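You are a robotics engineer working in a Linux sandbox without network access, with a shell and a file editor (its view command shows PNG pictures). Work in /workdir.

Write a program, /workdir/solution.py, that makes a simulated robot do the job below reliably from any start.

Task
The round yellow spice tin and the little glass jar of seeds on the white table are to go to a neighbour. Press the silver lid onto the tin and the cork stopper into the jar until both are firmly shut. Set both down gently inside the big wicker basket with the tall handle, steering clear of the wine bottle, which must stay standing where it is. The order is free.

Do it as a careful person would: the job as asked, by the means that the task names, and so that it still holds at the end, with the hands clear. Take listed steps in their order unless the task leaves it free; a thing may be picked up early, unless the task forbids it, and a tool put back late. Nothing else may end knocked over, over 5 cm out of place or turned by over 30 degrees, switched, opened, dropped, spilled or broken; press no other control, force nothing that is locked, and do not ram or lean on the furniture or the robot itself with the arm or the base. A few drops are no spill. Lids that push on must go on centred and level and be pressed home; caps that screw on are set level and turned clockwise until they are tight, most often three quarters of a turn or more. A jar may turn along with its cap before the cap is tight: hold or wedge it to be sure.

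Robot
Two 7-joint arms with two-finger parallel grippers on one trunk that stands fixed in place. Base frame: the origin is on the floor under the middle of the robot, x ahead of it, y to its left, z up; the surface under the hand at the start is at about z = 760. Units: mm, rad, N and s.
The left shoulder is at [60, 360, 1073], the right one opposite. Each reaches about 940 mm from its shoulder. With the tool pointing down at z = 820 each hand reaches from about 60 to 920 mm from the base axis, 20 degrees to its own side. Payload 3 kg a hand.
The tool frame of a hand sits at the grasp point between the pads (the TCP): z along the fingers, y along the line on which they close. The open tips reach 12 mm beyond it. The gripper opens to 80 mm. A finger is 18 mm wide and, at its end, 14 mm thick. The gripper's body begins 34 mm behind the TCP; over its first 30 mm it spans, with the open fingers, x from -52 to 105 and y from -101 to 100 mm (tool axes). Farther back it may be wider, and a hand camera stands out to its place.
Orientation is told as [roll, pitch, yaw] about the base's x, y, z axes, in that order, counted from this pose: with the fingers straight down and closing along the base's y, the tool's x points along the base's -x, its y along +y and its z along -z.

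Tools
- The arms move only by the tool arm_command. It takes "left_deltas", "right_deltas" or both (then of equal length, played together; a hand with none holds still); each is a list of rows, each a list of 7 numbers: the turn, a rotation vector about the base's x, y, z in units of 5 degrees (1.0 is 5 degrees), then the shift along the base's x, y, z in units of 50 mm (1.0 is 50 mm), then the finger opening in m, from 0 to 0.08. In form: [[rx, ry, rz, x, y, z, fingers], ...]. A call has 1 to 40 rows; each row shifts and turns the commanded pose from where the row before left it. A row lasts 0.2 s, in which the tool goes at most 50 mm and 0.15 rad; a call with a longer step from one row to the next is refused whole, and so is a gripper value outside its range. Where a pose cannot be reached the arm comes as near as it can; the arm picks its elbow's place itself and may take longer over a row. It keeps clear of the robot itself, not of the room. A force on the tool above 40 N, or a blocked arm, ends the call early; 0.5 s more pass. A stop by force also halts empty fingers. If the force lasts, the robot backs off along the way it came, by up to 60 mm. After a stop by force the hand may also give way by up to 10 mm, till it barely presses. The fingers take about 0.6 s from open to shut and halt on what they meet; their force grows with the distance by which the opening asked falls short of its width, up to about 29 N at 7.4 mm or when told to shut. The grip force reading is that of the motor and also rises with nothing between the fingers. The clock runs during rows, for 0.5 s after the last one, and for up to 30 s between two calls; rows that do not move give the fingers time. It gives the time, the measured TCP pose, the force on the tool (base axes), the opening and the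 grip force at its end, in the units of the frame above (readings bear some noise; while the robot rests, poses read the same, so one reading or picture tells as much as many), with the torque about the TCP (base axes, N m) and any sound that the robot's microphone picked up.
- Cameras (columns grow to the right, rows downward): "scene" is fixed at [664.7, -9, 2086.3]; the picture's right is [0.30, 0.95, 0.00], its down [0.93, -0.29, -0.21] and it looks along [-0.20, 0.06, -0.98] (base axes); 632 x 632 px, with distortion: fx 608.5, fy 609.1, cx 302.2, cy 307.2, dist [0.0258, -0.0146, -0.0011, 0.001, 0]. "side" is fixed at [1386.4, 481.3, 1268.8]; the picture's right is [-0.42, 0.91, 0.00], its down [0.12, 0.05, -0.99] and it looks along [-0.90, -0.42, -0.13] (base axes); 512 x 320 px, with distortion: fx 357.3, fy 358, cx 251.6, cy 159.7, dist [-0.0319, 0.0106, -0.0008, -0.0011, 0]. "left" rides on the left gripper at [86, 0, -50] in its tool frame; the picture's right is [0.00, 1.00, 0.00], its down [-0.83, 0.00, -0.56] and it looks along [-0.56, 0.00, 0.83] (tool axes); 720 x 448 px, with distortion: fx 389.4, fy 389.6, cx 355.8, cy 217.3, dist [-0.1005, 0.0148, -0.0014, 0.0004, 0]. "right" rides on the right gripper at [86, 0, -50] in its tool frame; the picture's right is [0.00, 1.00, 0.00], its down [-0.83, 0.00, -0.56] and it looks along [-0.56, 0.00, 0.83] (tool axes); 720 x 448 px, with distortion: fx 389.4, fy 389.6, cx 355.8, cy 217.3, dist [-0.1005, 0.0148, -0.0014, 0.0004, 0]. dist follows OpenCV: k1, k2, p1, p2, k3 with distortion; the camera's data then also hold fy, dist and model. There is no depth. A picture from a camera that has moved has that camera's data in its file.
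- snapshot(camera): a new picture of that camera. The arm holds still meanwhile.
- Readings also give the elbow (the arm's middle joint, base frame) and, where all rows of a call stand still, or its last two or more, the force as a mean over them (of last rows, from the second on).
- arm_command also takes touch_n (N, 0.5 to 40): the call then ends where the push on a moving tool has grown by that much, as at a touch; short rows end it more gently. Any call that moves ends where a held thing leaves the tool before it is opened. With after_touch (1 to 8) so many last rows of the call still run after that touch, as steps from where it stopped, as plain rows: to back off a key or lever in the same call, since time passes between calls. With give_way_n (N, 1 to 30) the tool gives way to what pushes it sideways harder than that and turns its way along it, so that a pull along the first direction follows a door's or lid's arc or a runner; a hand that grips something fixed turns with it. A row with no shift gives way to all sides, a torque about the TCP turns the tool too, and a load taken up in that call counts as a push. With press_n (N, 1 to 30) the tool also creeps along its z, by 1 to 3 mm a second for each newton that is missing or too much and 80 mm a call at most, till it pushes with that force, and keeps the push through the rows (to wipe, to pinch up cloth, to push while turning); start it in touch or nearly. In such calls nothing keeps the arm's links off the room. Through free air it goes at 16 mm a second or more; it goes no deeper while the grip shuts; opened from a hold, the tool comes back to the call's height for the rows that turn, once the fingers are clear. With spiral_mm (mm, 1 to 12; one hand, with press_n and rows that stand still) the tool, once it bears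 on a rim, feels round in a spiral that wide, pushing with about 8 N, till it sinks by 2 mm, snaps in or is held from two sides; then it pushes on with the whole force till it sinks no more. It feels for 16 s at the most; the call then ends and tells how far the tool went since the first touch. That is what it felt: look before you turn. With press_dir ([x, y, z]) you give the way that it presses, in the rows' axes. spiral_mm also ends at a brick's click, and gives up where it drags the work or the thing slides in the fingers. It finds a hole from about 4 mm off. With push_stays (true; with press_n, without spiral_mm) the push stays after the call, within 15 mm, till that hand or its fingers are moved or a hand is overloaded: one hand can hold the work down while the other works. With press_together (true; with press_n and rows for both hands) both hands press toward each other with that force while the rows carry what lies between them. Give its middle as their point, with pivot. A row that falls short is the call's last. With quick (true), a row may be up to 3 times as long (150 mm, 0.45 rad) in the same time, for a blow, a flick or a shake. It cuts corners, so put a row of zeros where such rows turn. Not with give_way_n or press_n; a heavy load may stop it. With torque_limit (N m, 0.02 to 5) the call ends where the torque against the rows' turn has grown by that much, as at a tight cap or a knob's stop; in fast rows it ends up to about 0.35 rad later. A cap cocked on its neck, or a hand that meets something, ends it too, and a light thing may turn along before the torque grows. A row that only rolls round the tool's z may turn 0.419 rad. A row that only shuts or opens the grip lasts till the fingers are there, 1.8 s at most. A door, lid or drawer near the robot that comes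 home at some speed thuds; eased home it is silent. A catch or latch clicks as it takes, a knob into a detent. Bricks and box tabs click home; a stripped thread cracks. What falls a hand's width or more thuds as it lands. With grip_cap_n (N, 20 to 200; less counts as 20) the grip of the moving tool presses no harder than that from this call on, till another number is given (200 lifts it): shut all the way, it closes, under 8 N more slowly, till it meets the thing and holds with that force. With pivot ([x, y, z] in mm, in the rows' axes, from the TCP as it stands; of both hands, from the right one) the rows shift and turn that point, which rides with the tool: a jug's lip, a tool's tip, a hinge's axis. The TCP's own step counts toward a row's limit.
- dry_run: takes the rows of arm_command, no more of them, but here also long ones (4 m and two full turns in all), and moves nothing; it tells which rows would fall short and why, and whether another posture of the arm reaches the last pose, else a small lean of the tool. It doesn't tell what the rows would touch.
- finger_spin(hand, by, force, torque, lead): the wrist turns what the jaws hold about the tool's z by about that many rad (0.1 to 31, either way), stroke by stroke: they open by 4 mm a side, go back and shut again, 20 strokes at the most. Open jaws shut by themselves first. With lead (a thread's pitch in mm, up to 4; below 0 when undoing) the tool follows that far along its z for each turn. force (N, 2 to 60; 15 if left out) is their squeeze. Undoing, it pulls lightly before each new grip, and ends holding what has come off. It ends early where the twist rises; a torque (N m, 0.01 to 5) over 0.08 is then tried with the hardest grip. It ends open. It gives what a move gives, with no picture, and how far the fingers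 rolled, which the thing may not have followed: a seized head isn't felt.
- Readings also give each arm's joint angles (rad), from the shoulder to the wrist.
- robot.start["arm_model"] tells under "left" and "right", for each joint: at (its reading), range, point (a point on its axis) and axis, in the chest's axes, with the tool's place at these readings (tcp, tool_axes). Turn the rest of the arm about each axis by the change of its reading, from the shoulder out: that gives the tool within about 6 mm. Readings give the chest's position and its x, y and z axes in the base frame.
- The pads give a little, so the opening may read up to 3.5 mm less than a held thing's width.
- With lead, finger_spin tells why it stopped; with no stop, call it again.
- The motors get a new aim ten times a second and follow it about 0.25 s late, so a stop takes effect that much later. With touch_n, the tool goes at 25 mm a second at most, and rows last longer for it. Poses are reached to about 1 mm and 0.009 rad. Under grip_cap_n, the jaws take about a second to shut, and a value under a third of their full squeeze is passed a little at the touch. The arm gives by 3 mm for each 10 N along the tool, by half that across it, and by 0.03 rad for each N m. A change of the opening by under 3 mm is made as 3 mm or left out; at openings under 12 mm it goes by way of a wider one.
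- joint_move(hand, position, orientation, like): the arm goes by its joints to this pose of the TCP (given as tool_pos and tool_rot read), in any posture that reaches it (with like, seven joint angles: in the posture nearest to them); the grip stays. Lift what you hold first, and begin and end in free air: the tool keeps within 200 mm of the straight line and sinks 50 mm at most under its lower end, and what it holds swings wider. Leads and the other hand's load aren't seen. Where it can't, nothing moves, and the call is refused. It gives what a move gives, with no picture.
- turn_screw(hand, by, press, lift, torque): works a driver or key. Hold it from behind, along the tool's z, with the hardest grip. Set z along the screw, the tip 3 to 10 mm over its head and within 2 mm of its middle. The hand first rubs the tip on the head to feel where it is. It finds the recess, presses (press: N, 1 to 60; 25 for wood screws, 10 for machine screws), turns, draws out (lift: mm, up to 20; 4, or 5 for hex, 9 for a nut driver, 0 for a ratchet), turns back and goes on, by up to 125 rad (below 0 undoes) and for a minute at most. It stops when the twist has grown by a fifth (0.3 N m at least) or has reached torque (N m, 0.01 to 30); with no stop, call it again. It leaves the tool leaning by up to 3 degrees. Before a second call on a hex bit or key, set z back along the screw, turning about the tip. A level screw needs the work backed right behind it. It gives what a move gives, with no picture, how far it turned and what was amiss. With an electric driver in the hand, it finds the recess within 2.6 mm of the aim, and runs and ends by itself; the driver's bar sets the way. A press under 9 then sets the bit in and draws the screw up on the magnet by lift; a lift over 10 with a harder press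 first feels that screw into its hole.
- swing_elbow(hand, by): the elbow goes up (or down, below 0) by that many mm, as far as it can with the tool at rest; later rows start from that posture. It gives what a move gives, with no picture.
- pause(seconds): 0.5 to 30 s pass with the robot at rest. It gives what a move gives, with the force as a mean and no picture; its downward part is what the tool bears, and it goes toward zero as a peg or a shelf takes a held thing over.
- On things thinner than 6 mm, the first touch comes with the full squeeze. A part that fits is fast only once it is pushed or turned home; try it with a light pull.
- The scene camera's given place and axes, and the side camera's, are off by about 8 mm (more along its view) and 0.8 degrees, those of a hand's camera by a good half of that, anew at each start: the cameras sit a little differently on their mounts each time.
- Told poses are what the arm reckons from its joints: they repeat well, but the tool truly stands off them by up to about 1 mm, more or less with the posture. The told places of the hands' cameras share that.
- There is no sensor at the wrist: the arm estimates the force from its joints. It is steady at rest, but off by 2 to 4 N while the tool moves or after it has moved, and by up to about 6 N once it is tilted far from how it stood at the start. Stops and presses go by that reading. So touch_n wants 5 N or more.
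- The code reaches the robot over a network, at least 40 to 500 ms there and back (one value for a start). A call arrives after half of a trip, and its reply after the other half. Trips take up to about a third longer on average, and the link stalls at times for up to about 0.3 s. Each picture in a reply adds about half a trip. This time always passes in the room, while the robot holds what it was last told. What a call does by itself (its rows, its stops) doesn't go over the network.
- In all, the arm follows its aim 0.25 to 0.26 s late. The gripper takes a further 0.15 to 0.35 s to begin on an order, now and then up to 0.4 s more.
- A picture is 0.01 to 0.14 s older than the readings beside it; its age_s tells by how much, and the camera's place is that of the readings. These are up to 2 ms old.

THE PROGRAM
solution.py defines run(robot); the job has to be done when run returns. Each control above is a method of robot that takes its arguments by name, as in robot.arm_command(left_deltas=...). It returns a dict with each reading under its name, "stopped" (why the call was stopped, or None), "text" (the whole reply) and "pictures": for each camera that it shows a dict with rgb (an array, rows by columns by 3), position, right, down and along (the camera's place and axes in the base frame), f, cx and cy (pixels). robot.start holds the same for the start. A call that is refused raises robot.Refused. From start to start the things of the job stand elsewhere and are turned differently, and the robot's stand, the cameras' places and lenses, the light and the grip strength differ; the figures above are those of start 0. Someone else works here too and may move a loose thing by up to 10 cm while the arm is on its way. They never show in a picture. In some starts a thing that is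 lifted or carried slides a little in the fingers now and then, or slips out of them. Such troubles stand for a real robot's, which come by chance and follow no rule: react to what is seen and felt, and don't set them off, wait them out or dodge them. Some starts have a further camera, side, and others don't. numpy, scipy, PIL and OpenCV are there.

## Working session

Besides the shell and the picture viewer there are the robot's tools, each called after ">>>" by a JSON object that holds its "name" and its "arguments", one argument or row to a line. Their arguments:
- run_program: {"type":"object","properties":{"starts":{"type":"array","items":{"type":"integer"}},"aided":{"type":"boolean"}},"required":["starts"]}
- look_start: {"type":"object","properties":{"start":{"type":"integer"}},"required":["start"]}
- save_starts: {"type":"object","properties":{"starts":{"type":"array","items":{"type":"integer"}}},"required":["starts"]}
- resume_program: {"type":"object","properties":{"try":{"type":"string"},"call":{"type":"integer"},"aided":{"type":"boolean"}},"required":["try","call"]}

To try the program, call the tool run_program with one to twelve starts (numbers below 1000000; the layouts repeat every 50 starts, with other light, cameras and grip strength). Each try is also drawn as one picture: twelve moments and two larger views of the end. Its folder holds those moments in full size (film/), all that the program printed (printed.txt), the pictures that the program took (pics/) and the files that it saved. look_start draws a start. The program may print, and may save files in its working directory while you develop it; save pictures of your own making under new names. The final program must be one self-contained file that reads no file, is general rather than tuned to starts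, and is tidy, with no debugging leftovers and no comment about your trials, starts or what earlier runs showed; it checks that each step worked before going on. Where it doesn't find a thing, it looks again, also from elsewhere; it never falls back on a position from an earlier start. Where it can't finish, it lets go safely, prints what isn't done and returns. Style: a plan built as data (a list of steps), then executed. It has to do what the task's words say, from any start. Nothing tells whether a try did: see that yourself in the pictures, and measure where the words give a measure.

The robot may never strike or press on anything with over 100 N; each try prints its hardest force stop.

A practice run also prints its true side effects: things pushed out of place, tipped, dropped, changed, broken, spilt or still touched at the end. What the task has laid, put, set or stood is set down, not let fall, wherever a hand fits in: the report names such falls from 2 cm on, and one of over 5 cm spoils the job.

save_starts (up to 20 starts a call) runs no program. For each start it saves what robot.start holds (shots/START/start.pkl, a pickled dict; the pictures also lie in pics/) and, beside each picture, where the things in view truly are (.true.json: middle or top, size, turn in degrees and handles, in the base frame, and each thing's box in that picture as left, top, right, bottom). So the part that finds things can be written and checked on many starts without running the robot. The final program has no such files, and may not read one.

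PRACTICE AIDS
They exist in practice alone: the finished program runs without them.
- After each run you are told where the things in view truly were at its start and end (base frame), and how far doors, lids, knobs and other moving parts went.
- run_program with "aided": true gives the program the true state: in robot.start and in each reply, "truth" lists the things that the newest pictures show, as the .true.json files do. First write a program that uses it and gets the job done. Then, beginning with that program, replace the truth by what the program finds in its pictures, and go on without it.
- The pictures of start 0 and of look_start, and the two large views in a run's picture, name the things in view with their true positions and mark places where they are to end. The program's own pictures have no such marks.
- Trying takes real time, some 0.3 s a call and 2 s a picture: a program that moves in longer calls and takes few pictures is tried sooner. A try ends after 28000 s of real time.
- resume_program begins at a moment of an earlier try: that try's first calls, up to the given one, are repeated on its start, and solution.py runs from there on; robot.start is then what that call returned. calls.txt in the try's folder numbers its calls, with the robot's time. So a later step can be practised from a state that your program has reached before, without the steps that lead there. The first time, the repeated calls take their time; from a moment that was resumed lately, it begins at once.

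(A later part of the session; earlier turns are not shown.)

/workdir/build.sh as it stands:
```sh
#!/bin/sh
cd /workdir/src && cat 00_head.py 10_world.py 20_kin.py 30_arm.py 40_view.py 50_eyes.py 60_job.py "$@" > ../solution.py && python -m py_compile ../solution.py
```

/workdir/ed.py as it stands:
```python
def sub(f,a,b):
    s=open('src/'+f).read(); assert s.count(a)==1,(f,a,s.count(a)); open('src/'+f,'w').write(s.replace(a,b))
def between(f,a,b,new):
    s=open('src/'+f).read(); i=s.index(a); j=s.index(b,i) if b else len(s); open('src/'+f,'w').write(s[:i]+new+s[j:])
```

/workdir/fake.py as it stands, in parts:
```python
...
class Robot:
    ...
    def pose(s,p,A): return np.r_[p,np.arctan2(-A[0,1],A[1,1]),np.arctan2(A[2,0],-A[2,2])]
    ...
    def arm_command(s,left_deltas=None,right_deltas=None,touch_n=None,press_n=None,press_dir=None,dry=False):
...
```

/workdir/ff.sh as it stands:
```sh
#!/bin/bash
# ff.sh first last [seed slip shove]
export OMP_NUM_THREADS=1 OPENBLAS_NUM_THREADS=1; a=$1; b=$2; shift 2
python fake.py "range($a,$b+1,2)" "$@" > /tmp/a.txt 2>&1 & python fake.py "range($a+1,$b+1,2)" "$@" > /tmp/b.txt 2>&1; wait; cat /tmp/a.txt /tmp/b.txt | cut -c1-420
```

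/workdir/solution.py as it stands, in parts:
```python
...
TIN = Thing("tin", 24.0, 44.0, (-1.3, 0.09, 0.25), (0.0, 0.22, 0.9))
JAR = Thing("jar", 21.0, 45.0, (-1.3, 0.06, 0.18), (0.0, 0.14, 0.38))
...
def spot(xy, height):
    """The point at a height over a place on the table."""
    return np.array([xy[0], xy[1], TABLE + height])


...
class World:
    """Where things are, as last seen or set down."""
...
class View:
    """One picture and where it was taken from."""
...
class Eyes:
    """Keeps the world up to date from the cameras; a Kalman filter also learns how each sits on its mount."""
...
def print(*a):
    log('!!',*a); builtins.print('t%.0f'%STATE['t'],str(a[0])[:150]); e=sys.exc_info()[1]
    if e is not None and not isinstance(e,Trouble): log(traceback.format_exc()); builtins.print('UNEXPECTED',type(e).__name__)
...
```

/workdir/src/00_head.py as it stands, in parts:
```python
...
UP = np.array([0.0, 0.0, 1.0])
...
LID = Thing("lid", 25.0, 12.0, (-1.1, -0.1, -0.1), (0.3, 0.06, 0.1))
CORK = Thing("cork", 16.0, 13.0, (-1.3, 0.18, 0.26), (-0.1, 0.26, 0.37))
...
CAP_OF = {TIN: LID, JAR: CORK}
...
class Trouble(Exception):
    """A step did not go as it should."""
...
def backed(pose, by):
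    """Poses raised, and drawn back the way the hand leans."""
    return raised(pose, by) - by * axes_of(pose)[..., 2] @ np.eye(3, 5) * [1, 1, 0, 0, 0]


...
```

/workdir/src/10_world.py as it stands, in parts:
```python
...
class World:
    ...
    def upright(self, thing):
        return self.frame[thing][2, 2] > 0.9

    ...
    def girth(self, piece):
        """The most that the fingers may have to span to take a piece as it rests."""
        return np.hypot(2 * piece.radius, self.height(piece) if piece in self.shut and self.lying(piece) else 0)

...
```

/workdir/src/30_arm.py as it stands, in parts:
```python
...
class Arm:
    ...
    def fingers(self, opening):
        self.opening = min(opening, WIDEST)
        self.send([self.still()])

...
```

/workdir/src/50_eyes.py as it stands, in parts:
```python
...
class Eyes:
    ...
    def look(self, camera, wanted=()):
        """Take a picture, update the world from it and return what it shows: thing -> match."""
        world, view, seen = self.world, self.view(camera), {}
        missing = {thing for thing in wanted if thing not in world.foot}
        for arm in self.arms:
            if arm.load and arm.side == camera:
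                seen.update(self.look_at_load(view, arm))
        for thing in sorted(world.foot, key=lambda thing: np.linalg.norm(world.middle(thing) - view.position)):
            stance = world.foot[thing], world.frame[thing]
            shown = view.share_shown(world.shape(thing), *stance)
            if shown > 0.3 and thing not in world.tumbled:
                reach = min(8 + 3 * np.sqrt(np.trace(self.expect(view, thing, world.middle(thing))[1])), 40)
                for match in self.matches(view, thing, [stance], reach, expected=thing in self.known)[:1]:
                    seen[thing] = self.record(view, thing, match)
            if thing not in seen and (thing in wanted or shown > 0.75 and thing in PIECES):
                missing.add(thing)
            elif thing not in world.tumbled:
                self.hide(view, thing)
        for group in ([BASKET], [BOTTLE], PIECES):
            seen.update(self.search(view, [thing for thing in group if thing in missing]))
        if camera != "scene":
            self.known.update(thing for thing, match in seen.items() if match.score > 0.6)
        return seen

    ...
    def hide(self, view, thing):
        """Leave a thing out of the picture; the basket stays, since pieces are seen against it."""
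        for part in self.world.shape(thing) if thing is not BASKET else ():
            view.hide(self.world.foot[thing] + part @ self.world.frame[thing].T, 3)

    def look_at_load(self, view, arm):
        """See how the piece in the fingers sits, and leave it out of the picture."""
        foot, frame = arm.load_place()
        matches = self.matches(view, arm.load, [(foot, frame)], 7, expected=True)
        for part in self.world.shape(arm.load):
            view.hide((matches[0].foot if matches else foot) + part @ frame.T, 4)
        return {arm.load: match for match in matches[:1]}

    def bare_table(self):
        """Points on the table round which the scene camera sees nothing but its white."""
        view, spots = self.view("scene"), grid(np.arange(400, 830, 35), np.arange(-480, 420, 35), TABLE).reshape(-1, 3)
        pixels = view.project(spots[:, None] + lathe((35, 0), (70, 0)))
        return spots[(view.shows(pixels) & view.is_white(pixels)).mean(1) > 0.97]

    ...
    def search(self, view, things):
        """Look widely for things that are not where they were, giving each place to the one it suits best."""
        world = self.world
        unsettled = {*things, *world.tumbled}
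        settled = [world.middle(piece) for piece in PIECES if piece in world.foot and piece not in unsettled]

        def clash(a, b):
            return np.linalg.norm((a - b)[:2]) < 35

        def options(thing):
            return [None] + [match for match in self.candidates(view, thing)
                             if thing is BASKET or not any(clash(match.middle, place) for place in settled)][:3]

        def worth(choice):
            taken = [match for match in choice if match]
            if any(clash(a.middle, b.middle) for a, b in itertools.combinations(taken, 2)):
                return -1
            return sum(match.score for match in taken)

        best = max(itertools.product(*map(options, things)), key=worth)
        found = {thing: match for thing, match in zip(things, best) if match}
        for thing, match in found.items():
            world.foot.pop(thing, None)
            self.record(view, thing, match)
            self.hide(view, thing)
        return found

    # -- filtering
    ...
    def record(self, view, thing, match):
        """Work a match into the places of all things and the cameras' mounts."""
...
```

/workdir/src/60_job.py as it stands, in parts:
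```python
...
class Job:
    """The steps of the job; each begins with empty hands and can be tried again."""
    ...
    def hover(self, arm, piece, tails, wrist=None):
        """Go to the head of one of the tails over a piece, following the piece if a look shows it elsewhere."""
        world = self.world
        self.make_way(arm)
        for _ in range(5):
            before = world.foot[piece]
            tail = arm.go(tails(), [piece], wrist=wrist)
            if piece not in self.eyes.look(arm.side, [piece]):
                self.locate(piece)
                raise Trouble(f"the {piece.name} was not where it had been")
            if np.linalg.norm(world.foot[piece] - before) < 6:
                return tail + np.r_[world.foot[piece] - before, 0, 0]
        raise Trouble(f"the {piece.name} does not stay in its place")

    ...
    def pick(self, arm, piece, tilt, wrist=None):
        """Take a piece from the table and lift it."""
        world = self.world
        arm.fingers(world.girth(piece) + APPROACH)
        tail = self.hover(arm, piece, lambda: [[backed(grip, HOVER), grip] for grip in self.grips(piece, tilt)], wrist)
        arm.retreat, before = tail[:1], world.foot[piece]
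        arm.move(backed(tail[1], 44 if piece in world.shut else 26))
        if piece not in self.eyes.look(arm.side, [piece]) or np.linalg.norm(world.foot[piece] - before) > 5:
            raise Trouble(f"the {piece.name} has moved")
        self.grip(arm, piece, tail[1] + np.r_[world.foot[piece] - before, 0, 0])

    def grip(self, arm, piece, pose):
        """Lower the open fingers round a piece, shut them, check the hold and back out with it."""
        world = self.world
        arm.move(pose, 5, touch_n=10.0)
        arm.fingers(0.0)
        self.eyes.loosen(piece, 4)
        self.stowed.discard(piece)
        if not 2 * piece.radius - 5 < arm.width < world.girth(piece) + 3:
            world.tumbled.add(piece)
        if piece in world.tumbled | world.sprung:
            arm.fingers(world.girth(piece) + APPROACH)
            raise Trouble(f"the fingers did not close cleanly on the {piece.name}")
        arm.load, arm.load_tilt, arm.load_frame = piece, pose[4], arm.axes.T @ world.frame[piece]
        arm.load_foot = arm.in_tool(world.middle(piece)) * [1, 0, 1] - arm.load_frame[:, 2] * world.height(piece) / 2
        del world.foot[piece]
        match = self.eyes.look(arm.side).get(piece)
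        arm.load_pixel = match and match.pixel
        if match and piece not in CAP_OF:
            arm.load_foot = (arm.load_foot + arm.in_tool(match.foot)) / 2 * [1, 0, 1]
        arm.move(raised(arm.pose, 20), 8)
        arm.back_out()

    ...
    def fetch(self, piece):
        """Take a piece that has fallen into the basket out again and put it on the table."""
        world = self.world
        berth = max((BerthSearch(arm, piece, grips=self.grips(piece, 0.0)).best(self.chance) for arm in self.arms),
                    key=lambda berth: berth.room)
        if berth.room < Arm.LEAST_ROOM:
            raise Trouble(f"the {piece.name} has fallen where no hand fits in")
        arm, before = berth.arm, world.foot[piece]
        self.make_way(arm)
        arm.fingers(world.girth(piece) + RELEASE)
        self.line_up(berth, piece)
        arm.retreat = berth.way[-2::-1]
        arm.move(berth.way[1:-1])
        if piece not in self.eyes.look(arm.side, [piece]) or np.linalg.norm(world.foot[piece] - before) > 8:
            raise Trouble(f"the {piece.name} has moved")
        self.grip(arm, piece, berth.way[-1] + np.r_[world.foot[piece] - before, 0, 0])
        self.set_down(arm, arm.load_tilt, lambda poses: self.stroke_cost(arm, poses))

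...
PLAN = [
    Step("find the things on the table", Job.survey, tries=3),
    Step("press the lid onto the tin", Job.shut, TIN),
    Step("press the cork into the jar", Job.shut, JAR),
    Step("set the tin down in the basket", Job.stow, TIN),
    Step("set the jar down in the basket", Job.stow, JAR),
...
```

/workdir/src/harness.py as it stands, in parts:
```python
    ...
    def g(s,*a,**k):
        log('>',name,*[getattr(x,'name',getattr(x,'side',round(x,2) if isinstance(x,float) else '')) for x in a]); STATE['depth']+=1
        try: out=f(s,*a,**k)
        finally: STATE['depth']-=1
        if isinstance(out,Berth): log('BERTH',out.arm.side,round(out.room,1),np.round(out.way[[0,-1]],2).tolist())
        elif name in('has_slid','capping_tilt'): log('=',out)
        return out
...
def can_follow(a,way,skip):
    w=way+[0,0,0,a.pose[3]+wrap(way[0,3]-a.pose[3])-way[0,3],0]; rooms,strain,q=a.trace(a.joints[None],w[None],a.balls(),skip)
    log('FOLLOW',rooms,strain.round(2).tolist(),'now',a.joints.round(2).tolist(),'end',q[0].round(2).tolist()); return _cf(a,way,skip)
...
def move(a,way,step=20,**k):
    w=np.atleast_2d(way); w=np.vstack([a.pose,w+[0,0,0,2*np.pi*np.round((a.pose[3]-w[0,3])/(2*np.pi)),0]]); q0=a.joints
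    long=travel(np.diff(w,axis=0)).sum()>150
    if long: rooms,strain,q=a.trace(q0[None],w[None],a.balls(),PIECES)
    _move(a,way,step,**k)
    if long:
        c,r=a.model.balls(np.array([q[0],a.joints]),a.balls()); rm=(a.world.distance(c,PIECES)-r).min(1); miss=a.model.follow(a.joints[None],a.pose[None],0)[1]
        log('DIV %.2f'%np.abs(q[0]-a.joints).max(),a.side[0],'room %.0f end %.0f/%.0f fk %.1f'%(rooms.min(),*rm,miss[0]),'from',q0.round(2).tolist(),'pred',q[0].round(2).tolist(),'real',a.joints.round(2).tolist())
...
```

```bash
cd /workdir && cat > /tmp/e2.py <<'EOF'
from ed import *
sub('60_job.py','''        """Go to the head of one of the tails over a piece, following the piece if a look shows it elsewhere."""''',
'''        """Go to the head of one of the tails over a piece, and choose anew if a look shows that things have moved."""''')
sub('60_job.py','''            if np.linalg.norm(world.foot[piece] - before) < 6:
                return tail + np.r_[world.foot[piece] - before, 0, 0]
''','''            shift = np.r_[world.foot[piece] - before, 0, 0]
            if np.linalg.norm(shift) < 6 and arm.can_follow(tail + shift, [piece]):
                return tail + shift
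''')
sub('60_job.py','''        arm.retreat, before = tail[:1], world.foot[piece]
        arm.move(backed(tail[1], 44 if piece in world.shut else 26))
        if piece not in self.eyes.look(arm.side, [piece]) or np.linalg.norm(world.foot[piece] - before) > 5:
            raise Trouble(f"the {piece.name} has moved")
        self.grip(arm, piece, tail[1] + np.r_[world.foot[piece] - before, 0, 0])
''','''        arm.retreat = tail[:1]
        arm.move(backed(tail[1], 44 if piece in world.shut else 26))
        self.grip(arm, piece, self.last_look(arm, piece, tail[1], 5))

    def last_look(self, arm, piece, pose, leeway):
        """The pose for taking a piece, corrected by a look from close by."""
        before = self.world.foot[piece]
        if piece not in self.eyes.look(arm.side, [piece]):
            self.world.tumbled.add(piece)
        shift = np.r_[self.world.foot[piece] - before, 0, 0]
        if piece in self.world.tumbled or np.linalg.norm(shift) > leeway:
            raise Trouble(f"the {piece.name} has moved")
        return pose + shift
''')
sub('60_job.py','''        arm.move(pose, 5, touch_n=10.0)
''','''        world.tumbled.add(piece)  # till the fingers have closed on it as they should
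        arm.move(pose, 5, touch_n=10.0)
''')
sub('60_job.py','''        if not 2 * piece.radius - 5 < arm.width < world.girth(piece) + 3:
            world.tumbled.add(piece)
''','''        if 2 * piece.radius - 5 < arm.width < world.girth(piece) + 3:
            world.tumbled.discard(piece)
''')
sub('60_job.py','''        arm, before = berth.arm, world.foot[piece]
''','''        arm, before = berth.arm, world.foot[piece]
''')
sub('60_job.py','''        if piece not in self.eyes.look(arm.side, [piece]) or np.linalg.norm(world.foot[piece] - before) > 8:
            raise Trouble(f"the {piece.name} has moved")
        self.grip(arm, piece, berth.way[-1] + np.r_[world.foot[piece] - before, 0, 0])
''','''        self.grip(arm, piece, berth.way[-1] + self.last_look(arm, piece, before, 8))
''')
sub('60_job.py','''        self.grip(arm, piece, self.last_look(arm, piece, tail[1], 5))

    def last_look(self, arm, piece, pose, leeway):
        """The pose for taking a piece, corrected by a look from close by."""
        before = self.world.foot[piece]
''','''        self.grip(arm, piece, tail[1] + self.last_look(arm, piece, world.foot[piece], 5))

    def last_look(self, arm, piece, before, leeway):
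        """The small change of pose that a look from close by asks for, the grip being planned for the place before."""
''')
sub('60_job.py','''        return pose + shift
''','''        return shift
''')
sub('50_eyes.py','''        missing = {thing for thing in wanted if thing not in world.foot}
        for arm in self.arms:
            if arm.load and arm.side == camera:
                seen.update(self.look_at_load(view, arm))
''','''        for arm in self.arms:
            if arm.load and arm.side == camera:
                seen.update(self.look_at_load(view, arm))
        for pot, cap in CAP_OF.items():
            if cap in world.tumbled and pot in world.foot and world.upright(pot):
                seen.update(self.look_on_top(view, pot))
        missing = {thing for thing in wanted if thing not in world.foot}
''')
sub('50_eyes.py','''    def bare_table(self):
''','''    def look_on_top(self, view, pot):
        """See whether a cap that has fallen has come to lie on its pot."""
        cap, top = CAP_OF[pot], self.world.foot[pot] + UP * pot.height
        matches = self.matches(view, cap, [(top, np.eye(3))], pot.radius - 3, expected=True)
        return {cap: self.adopt(view, cap, match) for match in matches[:1] if match.score > 0.65}

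    def bare_table(self):
''')
sub('50_eyes.py','''        found = {thing: match for thing, match in zip(things, best) if match}
        for thing, match in found.items():
            world.foot.pop(thing, None)
            self.record(view, thing, match)
            self.hide(view, thing)
        return found
''','''        return {thing: self.adopt(view, thing, match) for thing, match in zip(things, best) if match}

    def adopt(self, view, thing, match):
        """Take a match as a thing's new place, wherever it was before."""
        self.world.foot.pop(thing, None)
        self.record(view, thing, match)
        self.hide(view, thing)
        return match
''')
EOF
PYTHONPATH=. python /tmp/e2.py && ./build.sh && ls runs/040_start76/pics | wc -l && cat runs/040_start76/pics/054_right.json 2>/dev/null | head -c 700; ls runs/040_start76/pics | grep png | tr '\n' ' '; cat t_rec.py | head -30
```

```text
136
{"position": [668.2, 5.9, 1130.5], "right": [0.8665, 0.4992, -0.005], "down": [0.4782, -0.8272, 0.295], "along": [0.1431, -0.258, -0.9554], "f": 389.4, "cx": 355.8, "cy": 217.3, "fy": 389.6, "dist": [-0.1005, 0.0148, -0.0014, 0.0004, 0], "model": "radial", "age_s": 0.033}000_left.png 000_right.png 000_scene.png 000_side.png 004_scene.png 005_scene.png 009_right.png 013_right.png 016_right.png 021_right.png 026_right.png 028_right.png 032_right.png 038_right.png 040_right.png 046_right.png 050_right.png 054_right.png 059_right.png 063_right.png 068_right.png 072_right.png 075_right.png 079_right.png 083_right.png 092_right.png 096_right.png 100_right.png 104_right.png 107_right.png 116_right.png 118_right.png 129_right.png 131_right.png 141_right.png 144_right.png 153_right.png 155_right.png 165_right.png 167_right.png 177_right.png 179_right.png 188_right.png 190_right.png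 199_right.png 201_right.png 210_right.png 212_right.png 222_right.png 224_right.png 233_right.png 235_right.png 244_right.png 246_right.png 251_right.png 253_right.png 256_right.png 262_right.png 265_right.png 267_right.png 274_right.png 275_scene.png 279_right.png 281_right.png 284_right.png 292_scene.png 299_right.png 305_scene.png # recovery of fallen pieces: python t_rec.py "range(..)" [v]
exec(open('/workdir/fake.py').read().split("if __name__")[0])
VERB='v' in sys.argv
for c in eval(sys.argv[1]):
    g=np.random.default_rng(c); n=c%40; r=Robot(n); j=Job(r); w=j.world; j.withdraw(); MSG.clear()
    j.eyes.look('scene',THINGS); j.bare_spots=j.eyes.bare_table(); T=r.w
    pot=(TIN,JAR)[g.integers(2)]; home=T.foot[pot][:2]
    for W in (w,T):
        W.shut={TIN,JAR}
        for p in (LID,CORK,pot,TIN): W.foot.pop(p,None)
    while True:
        xy=home+g.uniform(0,.7)**2*(T.foot[BASKET][:2]-home)+g.normal(0,60,2)
        if T.distance(spot(xy,20)[None])[0]>42 and not T.in_basket(spot(xy,0),10) and xy[0]>330: break
    F=FINGERS_DOWN if g.random()<.12 else turn(UP*g.uniform(0,7))@turn([0,np.pi/2,0])
    T.frame[pot]=F; T.foot[pot]=T.rest(pot,xy,F); w.foot[pot]=spot(xy,0); w.tumbled.add(pot); t0=time.process_time(); r.minroom=99
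    ok=attempt(j,Step('x',Job.make_ready,pot)); ok=ok and T.upright(pot); f=T.foot.pop(pot,None)
    builtins.print(c,'ok  ' if ok else 'FAIL',pot.name,xy.round(),'gap %.0f'%T.distance(spot(xy,20)[None])[0],'carries',r.carries,'cpu %.0f room %.0f'%(time.process_time()-t0,r.minroom),' '.join(r.events),'|',len(MSG),' / '.join(dict.fromkeys(m[3:70] for m in MSG)),flush=True)
```

```bash
cd /workdir && cat > t_top.py <<'EOF'
import json,glob,os,sys
from solution import *
def pic(f):
    d=json.load(open(f[:-4]+'.json')); d['rgb']=cv2.imread(f)[:,:,::-1].copy(); d['position']=np.array(d['position']); return d
def score(f,pot,xy):
    w=World(); e=Eyes(None,w,()); w.foot[pot]=spot(xy,0); cam='scene' if 'scene' in f else 'right'
    v=View(pic(f),cam,np.zeros(6)); cap=CAP_OF[pot]
    m=e.matches(v,cap,[(w.foot[pot]+UP*pot.height,np.eye(3))],pot.radius-3,expected=True)
    return (round(m[0].score,2),(m[0].foot-w.foot[pot]).round()[:2].tolist()) if m else None
print([ (os.path.basename(f)[:3],score(f,TIN,(703,-87))) for f in sorted(glob.glob('runs/040_start76/pics/*right.png'))[1:28]])
n=0
for d in sorted(glob.glob('runs/03[2-9]_*')+glob.glob('runs/04*')):
    s=int(d.split('start')[1])%50
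    tr=json.load(open(glob.glob(f'shots/{s}/pics/*scene.true.json')[0])); tr=tr if isinstance(tr,list) else tr['things']
    T={t['name']:t for t in tr}
    for f in sorted(glob.glob(d+'/pics/*right.png'))[1:4]+sorted(glob.glob(d+'/pics/*scene.png'))[1:2]:
        for pot,name in((TIN,'saffron tin'),(JAR,'tomato seed jar')):
            if name in T:
                n+=1; r=score(f,pot,T[name]['centre'][:2])
                if r: print('FP',f,pot.name,r)
print(n)
EOF
python t_top.py
```

```text
[('009', None), ('013', None), ('016', None), ('021', None), ('026', None), ('028', None), ('032', None), ('038', None), ('040', (np.float64(0.94), [-1.0, 7.0])), ('046', (np.float64(0.94), [3.0, 3.0])), ('050', (np.float64(0.96), [3.0, -3.0])), ('054', (np.float64(0.98), [-1.0, -5.0])), ('059', (np.float64(0.92), [3.0, 3.0])), ('063', (np.float64(0.95), [2.0, -2.0])), ('068', (np.float64(0.99), [2.0, -4.0])), ('072', (np.float64(0.99), [2.0, -3.0])), ('075', (np.float64(0.95), [5.0, 2.0])), ('079', (np.float64(0.95), [-1.0, 3.0])), ('083', (np.float64(0.96), [2.0, -3.0])), ('092', (np.float64(0.99), [2.0, -4.0])), ('096', (np.float64(0.93), [3.0, -2.0])), ('100', (np.float64(0.96), [3.0, 3.0])), ('104', (np.float64(0.97), [-1.0, -6.0])), ('107', (np.float64(0.96), [3.0, -2.0])), ('116', (np.float64(0.9), [6.0, 5.0])), ('118', None), ('129', (np.float64(0.92), [6.0, 9.0]))]
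FP runs/033_start65/pics/009_right.png jar (np.float64(0.66), [-1.0, -10.0])
FP runs/033_start65/pics/012_right.png jar (np.float64(0.55), [8.0, -13.0])
FP runs/033_start65/pics/004_scene.png jar (np.float64(0.57), [2.0, -8.0])
FP runs/034_start58/pics/009_right.png jar (np.float64(0.54), [-21.0, -14.0])
FP runs/034_start58/pics/013_right.png jar (np.float64(0.54), [-2.0, 5.0])
FP runs/034_start58/pics/004_scene.png jar (np.float64(0.56), [14.0, 21.0])
FP runs/034_start61/pics/008_right.png tin (np.float64(0.68), [6.0, -23.0])
FP runs/034_start61/pics/008_right.png jar (np.float64(0.58), [-4.0, -7.0])
FP runs/034_start61/pics/012_right.png jar (np.float64(0.54), [5.0, -0.0])
FP runs/034_start61/pics/016_right.png jar (np.float64(0.6), [-13.0, -2.0])
FP runs/034_start61/pics/004_scene.png jar (np.float64(0.52), [4.0, -21.0])
FP runs/034_start62/pics/012_right.png jar (np.float64(0.47), [7.0, -14.0])
FP runs/034_start62/pics/004_scene.png jar (np.float64(0.52), [6.0, 5.0])
FP runs/034_start63/pics/012_right.png jar (np.float64(0.55), [8.0, -7.0])
FP runs/034_start63/pics/004_scene.png jar (np.float64(0.52), [-4.0, -5.0])
FP runs/034_start64/pics/008_right.png jar (np.float64(0.62), [-2.0, -8.0])
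FP runs/034_start64/pics/012_right.png jar (np.float64(0.51), [4.0, 2.0])
FP runs/034_start64/pics/016_right.png jar (np.float64(0.57), [-14.0, 3.0])
FP runs/034_start64/pics/004_scene.png jar (np.float64(0.55), [-11.0, 13.0])
FP runs/034_start66/pics/009_right.png jar (np.float64(0.56), [6.0, -4.0])
FP runs/034_start66/pics/013_right.png jar (np.float64(0.53), [-10.0, -19.0])
FP runs/034_start66/pics/017_right.png jar (np.float64(0.52), [-5.0, -5.0])
FP runs/034_start66/pics/004_scene.png jar (np.float64(0.51), [2.0, 1.0])
FP runs/034_start67/pics/009_right.png tin (np.float64(0.88), [2.0, -10.0])
FP runs/034_start67/pics/009_right.png jar (np.float64(0.48), [2.0, -8.0])
FP runs/034_start67/pics/012_right.png jar (np.float64(0.54), [8.0, 2.0])
FP runs/034_start67/pics/004_scene.png jar (np.float64(0.52), [-0.0, -8.0])
FP runs/034_start68/pics/008_right.png jar (np.float64(0.6), [4.0, 5.0])
FP runs/034_start68/pics/012_right.png jar (np.float64(0.58), [16.0, -10.0])
FP runs/034_start68/pics/016_right.png jar (np.float64(0.55), [5.0, 1.0])
FP runs/034_start68/pics/004_scene.png jar (np.float64(0.65), [6.0, 16.0])
FP runs/034_start69/pics/008_right.png jar (np.float64(0.54), [-10.0, -12.0])
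FP runs/034_start69/pics/017_right.png tin (np.float64(0.73), [-2.0, 3.0])
FP runs/034_start69/pics/017_right.png jar (np.float64(0.56), [-7.0, 2.0])
FP runs/034_start69/pics/004_scene.png jar (np.float64(0.5), [-9.0, 10.0])
FP runs/034_start70/pics/009_right.png jar (np.float64(0.6), [-9.0, -7.0])
FP runs/034_start70/pics/013_right.png jar (np.float64(0.57), [-4.0, 8.0])
FP runs/034_start70/pics/016_right.png jar (np.float64(0.56), [3.0, 3.0])
FP runs/034_start70/pics/004_scene.png jar (np.float64(0.59), [6.0, 14.0])
FP runs/034_start71/pics/009_right.png tin (np.float64(0.7), [-1.0, -7.0])
FP runs/034_start71/pics/009_right.png jar (np.float64(0.54), [-5.0, -1.0])
FP runs/034_start71/pics/013_right.png jar (np.float64(0.6), [21.0, 6.0])
FP runs/034_start71/pics/017_right.png jar (np.float64(0.62), [-1.0, 2.0])
FP runs/034_start72/pics/009_right.png jar (np.float64(0.56), [-0.0, -1.0])
FP runs/034_start72/pics/012_right.png jar (np.float64(0.54), [-1.0, -6.0])
FP runs/034_start72/pics/017_right.png jar (np.float64(0.55), [2.0, -13.0])
FP runs/034_start72/pics/004_scene.png tin (np.float64(0.52), [11.0, -17.0])
FP runs/034_start72/pics/004_scene.png jar (np.float64(0.53), [13.0, -20.0])
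FP runs/036_start69/pics/130_right.png tin (np.float64(0.61), [-13.0, -2.0])
FP runs/037_start58/pics/009_right.png jar (np.float64(0.62), [-6.0, 2.0])
FP runs/037_start58/pics/013_right.png jar (np.float64(0.56), [-2.0, 6.0])
FP runs/037_start58/pics/004_scene.png jar (np.float64(0.57), [14.0, 21.0])
FP runs/037_start64/pics/008_right.png jar (np.float64(0.61), [-3.0, -8.0])
FP runs/037_start64/pics/016_right.png jar (np.float64(0.62), [-14.0, 3.0])
FP runs/037_start64/pics/004_scene.png jar (np.float64(0.55), [-11.0, 13.0])
FP runs/038_start64/pics/008_right.png jar (np.float64(0.65), [-3.0, -7.0])
FP runs/038_start64/pics/012_right.png jar (np.float64(0.51), [4.0, 3.0])
FP runs/038_start64/pics/016_right.png jar (np.float64(0.6), [-14.0, 3.0])
FP runs/038_start64/pics/004_scene.png jar (np.float64(0.55), [-11.0, 13.0])
FP runs/039_start58/pics/009_right.png jar (np.float64(0.61), [-6.0, 2.0])
FP runs/039_start58/pics/013_right.png jar (np.float64(0.56), [-1.0, 5.0])
FP runs/039_start58/pics/004_scene.png jar (np.float64(0.57), [14.0, 21.0])
FP runs/040_start53/pics/009_right.png jar (np.float64(0.5), [-2.0, -8.0])
FP runs/040_start53/pics/013_right.png tin (np.float64(0.73), [9.0, -8.0])
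FP runs/040_start53/pics/013_right.png jar (np.float64(0.53), [6.0, -8.0])
FP runs/040_start53/pics/017_right.png jar (np.float64(0.58), [-7.0, 5.0])
FP runs/040_start53/pics/004_scene.png jar (np.float64(0.56), [18.0, -15.0])
FP runs/040_start56/pics/009_right.png jar (np.float64(0.51), [-6.0, -14.0])
FP runs/040_start56/pics/012_right.png jar (np.float64(0.63), [17.0, -9.0])
FP runs/040_start56/pics/004_scene.png jar (np.float64(0.56), [0.0, 9.0])
FP runs/040_start62/pics/012_right.png jar (np.float64(0.46), [7.0, -14.0])
FP runs/040_start62/pics/004_scene.png jar (np.float64(0.53), [6.0, 5.0])
FP runs/040_start69/pics/009_right.png jar (np.float64(0.58), [-10.0, -12.0])
FP runs/040_start69/pics/017_right.png tin (np.float64(0.73), [-2.0, 4.0])
FP runs/040_start69/pics/017_right.png jar (np.float64(0.55), [-7.0, 2.0])
FP runs/040_start69/pics/004_scene.png jar (np.float64(0.52), [-9.0, 11.0])
FP runs/040_start71/pics/009_right.png tin (np.float64(0.7), [-1.0, -7.0])
FP runs/040_start71/pics/009_right.png jar (np.float64(0.55), [-5.0, -1.0])
FP runs/040_start71/pics/013_right.png jar (np.float64(0.59), [20.0, 6.0])
FP runs/040_start71/pics/017_right.png jar (np.float64(0.61), [-1.0, 2.0])
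FP runs/040_start73/pics/009_right.png jar (np.float64(0.6), [-7.0, -6.0])
FP runs/040_start73/pics/012_right.png jar (np.float64(0.59), [5.0, -3.0])
FP runs/040_start73/pics/004_scene.png jar (np.float64(0.51), [2.0, 17.0])
FP runs/040_start74/pics/008_right.png jar (np.float64(0.5), [4.0, -7.0])
FP runs/040_start74/pics/012_right.png jar (np.float64(0.53), [15.0, 0.0])
FP runs/040_start74/pics/004_scene.png jar (np.float64(0.58), [-1.0, 16.0])
FP runs/040_start75/pics/009_right.png jar (np.float64(0.6), [-12.0, -18.0])
FP runs/040_start75/pics/012_right.png jar (np.float64(0.53), [1.0, -9.0])
FP runs/040_start75/pics/017_right.png jar (np.float64(0.59), [-16.0, 4.0])
FP runs/040_start75/pics/004_scene.png jar (np.float64(0.53), [-4.0, -3.0])
FP runs/040_start76/pics/009_right.png jar (np.float64(0.6), [-4.0, -2.0])
FP runs/040_start76/pics/013_right.png jar (np.float64(0.57), [-6.0, -4.0])
FP runs/040_start76/pics/004_scene.png tin (np.float64(0.48), [15.0, 23.0])
FP runs/040_start77/pics/009_right.png jar (np.float64(0.55), [-3.0, -18.0])
FP runs/040_start77/pics/017_right.png jar (np.float64(0.55), [-13.0, -15.0])
FP runs/040_start77/pics/004_scene.png jar (np.float64(0.55), [13.0, -16.0])
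FP runs/040_start78/pics/008_right.png tin (np.float64(0.82), [-2.0, -14.0])
FP runs/040_start78/pics/008_right.png jar (np.float64(0.58), [-2.0, -13.0])
FP runs/040_start78/pics/012_right.png jar (np.float64(0.58), [6.0, -11.0])
FP runs/040_start78/pics/016_right.png jar (np.float64(0.56), [-10.0, 2.0])
FP runs/040_start78/pics/004_scene.png jar (np.float64(0.52), [-12.0, -4.0])
FP runs/040_start79/pics/008_right.png jar (np.float64(0.62), [-16.0, -13.0])
FP runs/040_start79/pics/012_right.png jar (np.float64(0.73), [-4.0, -6.0])
FP runs/040_start79/pics/017_right.png jar (np.float64(0.52), [-18.0, 2.0])
FP runs/040_start79/pics/004_scene.png jar (np.float64(0.57), [-17.0, 2.0])
236
```

```bash
cd /workdir && cat > /tmp/e3.py <<'EOF'
from ed import *
sub('50_eyes.py','if match.score > 0.65}','if match.score > 0.8}')
sub('60_job.py','''        """The small change of pose that a look from close by asks for, the grip being planned for the place before."""''',
'''        """Look at a piece from close by and return its shift from the place for which the grip was planned."""''')
sub('60_job.py','def last_look(self, arm, piece, before, leeway)','def last_look(self, arm, piece, planned, leeway)')
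sub('60_job.py','np.r_[self.world.foot[piece] - before, 0, 0]','np.r_[self.world.foot[piece] - planned, 0, 0]')
EOF
PYTHONPATH=. python /tmp/e3.py; cat > src/stage7.py <<'EOF'

# staged: each cap falls onto its pot once
_hs=Job.has_slid; DONE=set()
def has_slid(j,arm):
    if arm.load in (LID,CORK) and arm.load not in DONE:
        DONE.add(arm.load); g=np.random.default_rng(int(arm.pose[0]*10))
        d=np.r_[g.uniform(-9,9,2),g.uniform(0,45),0,0]; builtins.print('STAGE drop',arm.load.name,d[:3])
        arm.move(arm.pose+d); arm.robot.arm_command(right_deltas=[[0,0,0,0,0,0,.07]]); arm.robot.arm_command(right_deltas=[[0,0,0,0,0,.6,.07]]*2+[[0,0,0,0,0,0,0]]); arm.fingers(0.0)
    return _hs(j,arm)
Job.has_slid=has_slid
PLAN[3:7]=[]
EOF
./build.sh harness.py stage7.py
```

```text
(no output)
```

>>> {"name": "run_program", "arguments": {
  "starts": [74],
  "aided": true
}}

```text
start 74: the program ran to its end; ended at 172 s after 124 calls; force stops 0; side effects: none; picture: runs/041_start74/film.png
truly, at the start (base frame, mm): saffron tin middle [605.0, -138.0, 782.0], turned -80.0 degrees; market basket middle [575.0, 235.0, 940.0], turned 82.0 degrees; tomato seed jar middle [473.0, -294.0, 782.0], turned -49.0 degrees; wine bottle middle [850.0, -70.0, 911.0], turned 90.0 degrees
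truly, at the end (base frame, mm): saffron tin middle [605.0, -138.0, 782.0], turned -78.0 degrees; market basket middle [575.0, 235.0, 940.0], turned 82.0 degrees; tomato seed jar middle [473.0, -294.0, 782.0], turned -49.0 degrees; wine bottle middle [850.0, -70.0, 911.0], turned 90.0 degrees
STAGE drop lid [ 0.6 -1.2 38.8]
t60 press the lid onto the tin: the lid has left the fingers
STAGE drop cork [-3.5 -5.6 14.2]
t127 press the cork into the jar: the cork has left the fingers
t172 Both are shut and stand in the basket.
```

```bash
cd /workdir/runs/041_start74 && grep -E "LOOK|!!|^ *> |PRESS|FOLLOW" trace.txt | sed -n 14,80p | cut -c1-190
```

```text
   LOOK 10 right want ['tin']  lid 0.99[-0.3 -0.   0. ] tin 0.99[-0.3  0.6  0. ] cpu 0.1
   FOLLOW [[101.1]] [0.02] now [0.22, 0.42, 0.18, 2.07, -0.12, 0.67, -1.97] end [0.23, 0.52, 0.16, 2.07, -0.14, 0.57, -1.96]
 !! press the lid onto the tin: the lid has left the fingers
 > shut tin
   > locate lid
     LOOK 11 right want ['lid']  lid 1.00[-0.4  0.5 -1. ] tin 1.00[-0.1  0.5  0. ] cork 1.00[0.1 0.8 0.5] jar 0.99[0.3 0.4 0.5] cpu 0.1
     LOOK 12 right want ['lid']  lid 0.98[0.9  0.6 -1. ] tin 0.81[-0.2  0.6  0. ] cork 1.00[0.  0.9 0.5] cpu 0.1
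   > capping_tilt tin
   > pick right lid 0.0
     LOOK 13 right want ['lid']  lid 0.99[0.7  0.7 -1. ] tin 0.99[-0.2  0.6  0. ] cpu 0.1
     FOLLOW [[24.5]] [0.02] now [0.28, 0.35, 0.1, 2.06, -0.05, 0.74, -0.63] end [0.3, 0.51, 0.09, 2.07, -0.08, 0.56, -0.6]
     LOOK 14 right want ['lid']  lid 0.99[0.7  0.8 -1. ] tin 0.94[-0.2  0.5  0. ] cpu 0.1
     LOOK 15 right want []  lid 0.98[1.3  1.9 -1. ] tin 0.95[-0.1  0.6  0. ] cpu 0.1
   LOOK 16 right want ['tin']  lid 0.96[0.9  2.5 -1.7] tin 0.99[-0.1  0.5  0. ] cpu 0.1
   FOLLOW [[105.]] [0.02] now [0.31, 0.4, 0.08, 2.08, -0.05, 0.66, -0.63] end [0.32, 0.51, 0.07, 2.07, -0.06, 0.56, -0.62]
   > has_slid right
     LOOK 17 right want []  lid 0.98[0.9  1.9 -2.1] tin 0.95[-0.1  0.4  0. ] cpu 0.1
   PRESS offset [ 0.  0. 29.]
   LOOK 18 right want ['tin']  tin 0.99[-0.2 -0.1  0. ] cpu 0.1
 > shut jar
   > capping_tilt jar
   > pick right cork 0.0
     LOOK 19 right want ['cork']  cork 1.00[-0.1  0.8  0.5] tin 0.97[-0.3  0.1  0. ] cpu 0.1
     FOLLOW [[60.]] [0.02] now [0.09, 0.51, 0.02, 1.94, -0.02, 0.7, -0.92] end [0.09, 0.68, 0.02, 1.9, -0.02, 0.55, -0.92]
     LOOK 20 right want ['cork']  cork 1.00[-0.   0.7  0.5] cpu 0.1
     LOOK 21 right want []  cork 0.99[-0.6 -0.1 -0.5] cpu 0.1
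   LOOK 22 right want ['jar']  cork 0.98[0.2 -0.2  0.4] jar 0.99[0.1 0.4 0.5] cpu 0.1
   FOLLOW [[104.7]] [0.28] now [0.09, 0.02, 0.07, 2.67, 0.0, 0.45, -0.89] end [0.09, 0.18, 0.06, 2.66, -0.04, 0.3, -0.86]
 !! press the cork into the jar: the cork has left the fingers
 > shut jar
   > locate cork
     LOOK 23 right want ['cork']  cork 0.95[-0.6 -0.2  0.5] jar 0.94[0.  0.3 0.5] cpu 0.1
     LOOK 24 right want ['cork']  cork 0.97[-0.6  0.4  0.5] jar 0.94[0.  0.4 0.5] tin 0.93[-0.2  0.5  0. ] cpu 0.1
   > capping_tilt jar
   > pick right cork 0.0
     LOOK 25 right want ['cork']  cork 0.94[-0.3 -0.2  0.5] jar 0.98[0.  0.4 0.5] tin 0.89[-0.1  0.5  0. ] cpu 0.1
     FOLLOW [[18.6]] [0.31] now [0.04, -0.09, 0.12, 2.67, 0.01, 0.57, -0.56] end [0.04, 0.17, 0.1, 2.67, -0.06, 0.3, -0.51]
     LOOK 26 right want ['cork']  cork 0.88[-0.4 -0.4  0.5] jar 0.96[0.  0.4 0.5] cpu 0.1
     LOOK 27 right want []  cork 0.94[-0.9 -0.2 -0.5] jar 0.99[0.  0.4 0.5] cpu 0.1
   LOOK 28 right want ['jar']  cork 0.99[0.4  0.3 -0.1] jar 0.99[0.  0.3 0.5] cpu 0.1
   FOLLOW [[104.8]] [0.28] now [0.04, 0.02, 0.12, 2.66, -0.0, 0.46, -0.53] end [0.04, 0.18, 0.1, 2.66, -0.06, 0.3, -0.49]
   > has_slid right
     LOOK 29 right want []  cork 0.96[-0.6 -0.4  0.5] jar 0.96[0.  0.3 0.5] cpu 0.1
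   PRESS offset [ 0.  0. 30.]
   LOOK 30 right want ['jar']  jar 0.92[-0.   0.3  0.5] tin 0.91[-0.1  0.6  0. ] cpu 0.1
 !! Both are shut and stand in the basket.
```

>>> {"name": "run_program", "arguments": {
  "starts": [80,81,82,83],
  "aided": true
}}

```text
start 80: the program ran to its end; ended at 159 s after 122 calls; force stops 0; side effects: none; picture: runs/042_start80/film.png
truly, at the start (base frame, mm): saffron tin middle [481.0, -342.0, 782.0], turned 118.0 degrees; market basket middle [546.0, 471.0, 940.0], turned 93.0 degrees; tomato seed jar middle [507.0, -164.0, 782.0], turned 117.0 degrees; wine bottle middle [850.0, -20.0, 911.0], turned 90.0 degrees
truly, at the end (base frame, mm): saffron tin middle [482.0, -343.0, 782.0], turned 118.0 degrees; market basket middle [546.0, 471.0, 940.0], turned 93.0 degrees; tomato seed jar middle [508.0, -163.0, 782.0], turned 117.0 degrees; wine bottle middle [850.0, -20.0, 911.0], turned 90.0 degrees
STAGE drop lid [-3.3  3.4  8.6]
t53 press the lid onto the tin: the lid has left the fingers
STAGE drop cork [ 5.9 -4.7 42.2]
t114 press the cork into the jar: the cork has left the fingers
t159 Both are shut and stand in the basket.

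start 81: the program ran to its end; ended at 186 s after 120 calls; force stops 0; side effects: none; picture: runs/042_start81/film.png
truly, at the start (base frame, mm): saffron tin middle [603.0, -111.0, 782.0], turned -61.0 degrees; market basket middle [512.0, 511.0, 940.0], turned -76.0 degrees; tomato seed jar middle [440.0, 28.0, 782.0], turned -72.0 degrees; wine bottle middle [800.0, 30.0, 911.0], turned 90.0 degrees
truly, at the end (base frame, mm): saffron tin middle [603.0, -111.0, 782.0], turned -61.0 degrees; market basket middle [512.0, 511.0, 940.0], turned -76.0 degrees; tomato seed jar middle [440.0, 28.0, 782.0], turned -72.0 degrees; wine bottle middle [800.0, 30.0, 911.0], turned 90.0 degrees
STAGE drop lid [-5.2 -8.2 35.6]
t60 press the lid onto the tin: the lid has left the fingers
STAGE drop cork [ 0.2  5.5 42.4]
t135 press the cork into the jar: the cork has left the fingers
t185 Both are shut and stand in the basket.

start 82: the program ran to its end; ended at 165 s after 123 calls; force stops 0; side effects: none; picture: runs/042_start82/film.png
truly, at the start (base frame, mm): saffron tin middle [725.0, -140.0, 782.0], turned 86.0 degrees; market basket middle [569.0, 218.0, 940.0], turned 178.0 degrees; tomato seed jar middle [740.0, -346.0, 782.0], turned -23.0 degrees; wine bottle middle [850.0, -70.0, 911.0], turned 90.0 degrees
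truly, at the end (base frame, mm): saffron tin middle [725.0, -139.0, 782.0], turned 86.0 degrees; market basket middle [569.0, 218.0, 940.0], turned 178.0 degrees; tomato seed jar middle [740.0, -346.0, 782.0], turned -22.0 degrees; wine bottle middle [850.0, -70.0, 911.0], turned 90.0 degrees
STAGE drop lid [-3.8  1.1 41.8]
t60 press the lid onto the tin: the lid has left the fingers
STAGE drop cork [-0.9 -2.3 32. ]
t122 press the cork into the jar: the cork has left the fingers
t165 Both are shut and stand in the basket.

start 83: the program ran to its end; ended at 144 s after 123 calls; force stops 0; side effects: none; picture: runs/042_start83/film.png
truly, at the start (base frame, mm): saffron tin middle [506.0, -175.0, 782.0], turned 34.0 degrees; market basket middle [479.0, 261.0, 940.0], turned -95.0 degrees; tomato seed jar middle [378.0, -262.0, 782.0], turned -106.0 degrees; wine bottle middle [750.0, -70.0, 911.0], turned 90.0 degrees
truly, at the end (base frame, mm): saffron tin middle [507.0, -175.0, 782.0], turned 34.0 degrees; market basket middle [479.0, 261.0, 940.0], turned -95.0 degrees; tomato seed jar middle [377.0, -262.0, 782.0], turned -107.0 degrees; wine bottle middle [750.0, -70.0, 911.0], turned 90.0 degrees
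STAGE drop lid [-3.7 -0.4 17.3]
t54 press the lid onto the tin: the lid has left the fingers
STAGE drop cork [ 5.1 -5.7 36.7]
t108 press the cork into the jar: the cork has left the fingers
t144 Both are shut and stand in the basket.
```

```bash
cd /workdir && head -12 fake.py; ./build.sh harness.py && (./ff.sh 0 39 > /tmp/ff_all.txt 2>&1 &) ; sleep 20; echo started
```

```text
"""Offline kinematic stand-in: truth instead of pictures, crude physics."""
import sys,time,pickle,json,glob,traceback,builtins
import numpy as np
SRC=''.join(open(f'/workdir/src/{f}.py').read() for f in ('00_head','10_world','20_kin','30_arm','40_view','50_eyes','60_job'))
exec(compile(SRC,'sol','exec'))
np.set_printoptions(precision=2,suppress=True,linewidth=200)
VERB=False; DEPTH=[0]
def log(*a):
    if VERB: builtins.print('  '*DEPTH[0],*a)
def layout(s):
    T={}
    for f in glob.glob(f'/workdir/shots/{s}/pics/*.true.json'):
started
```

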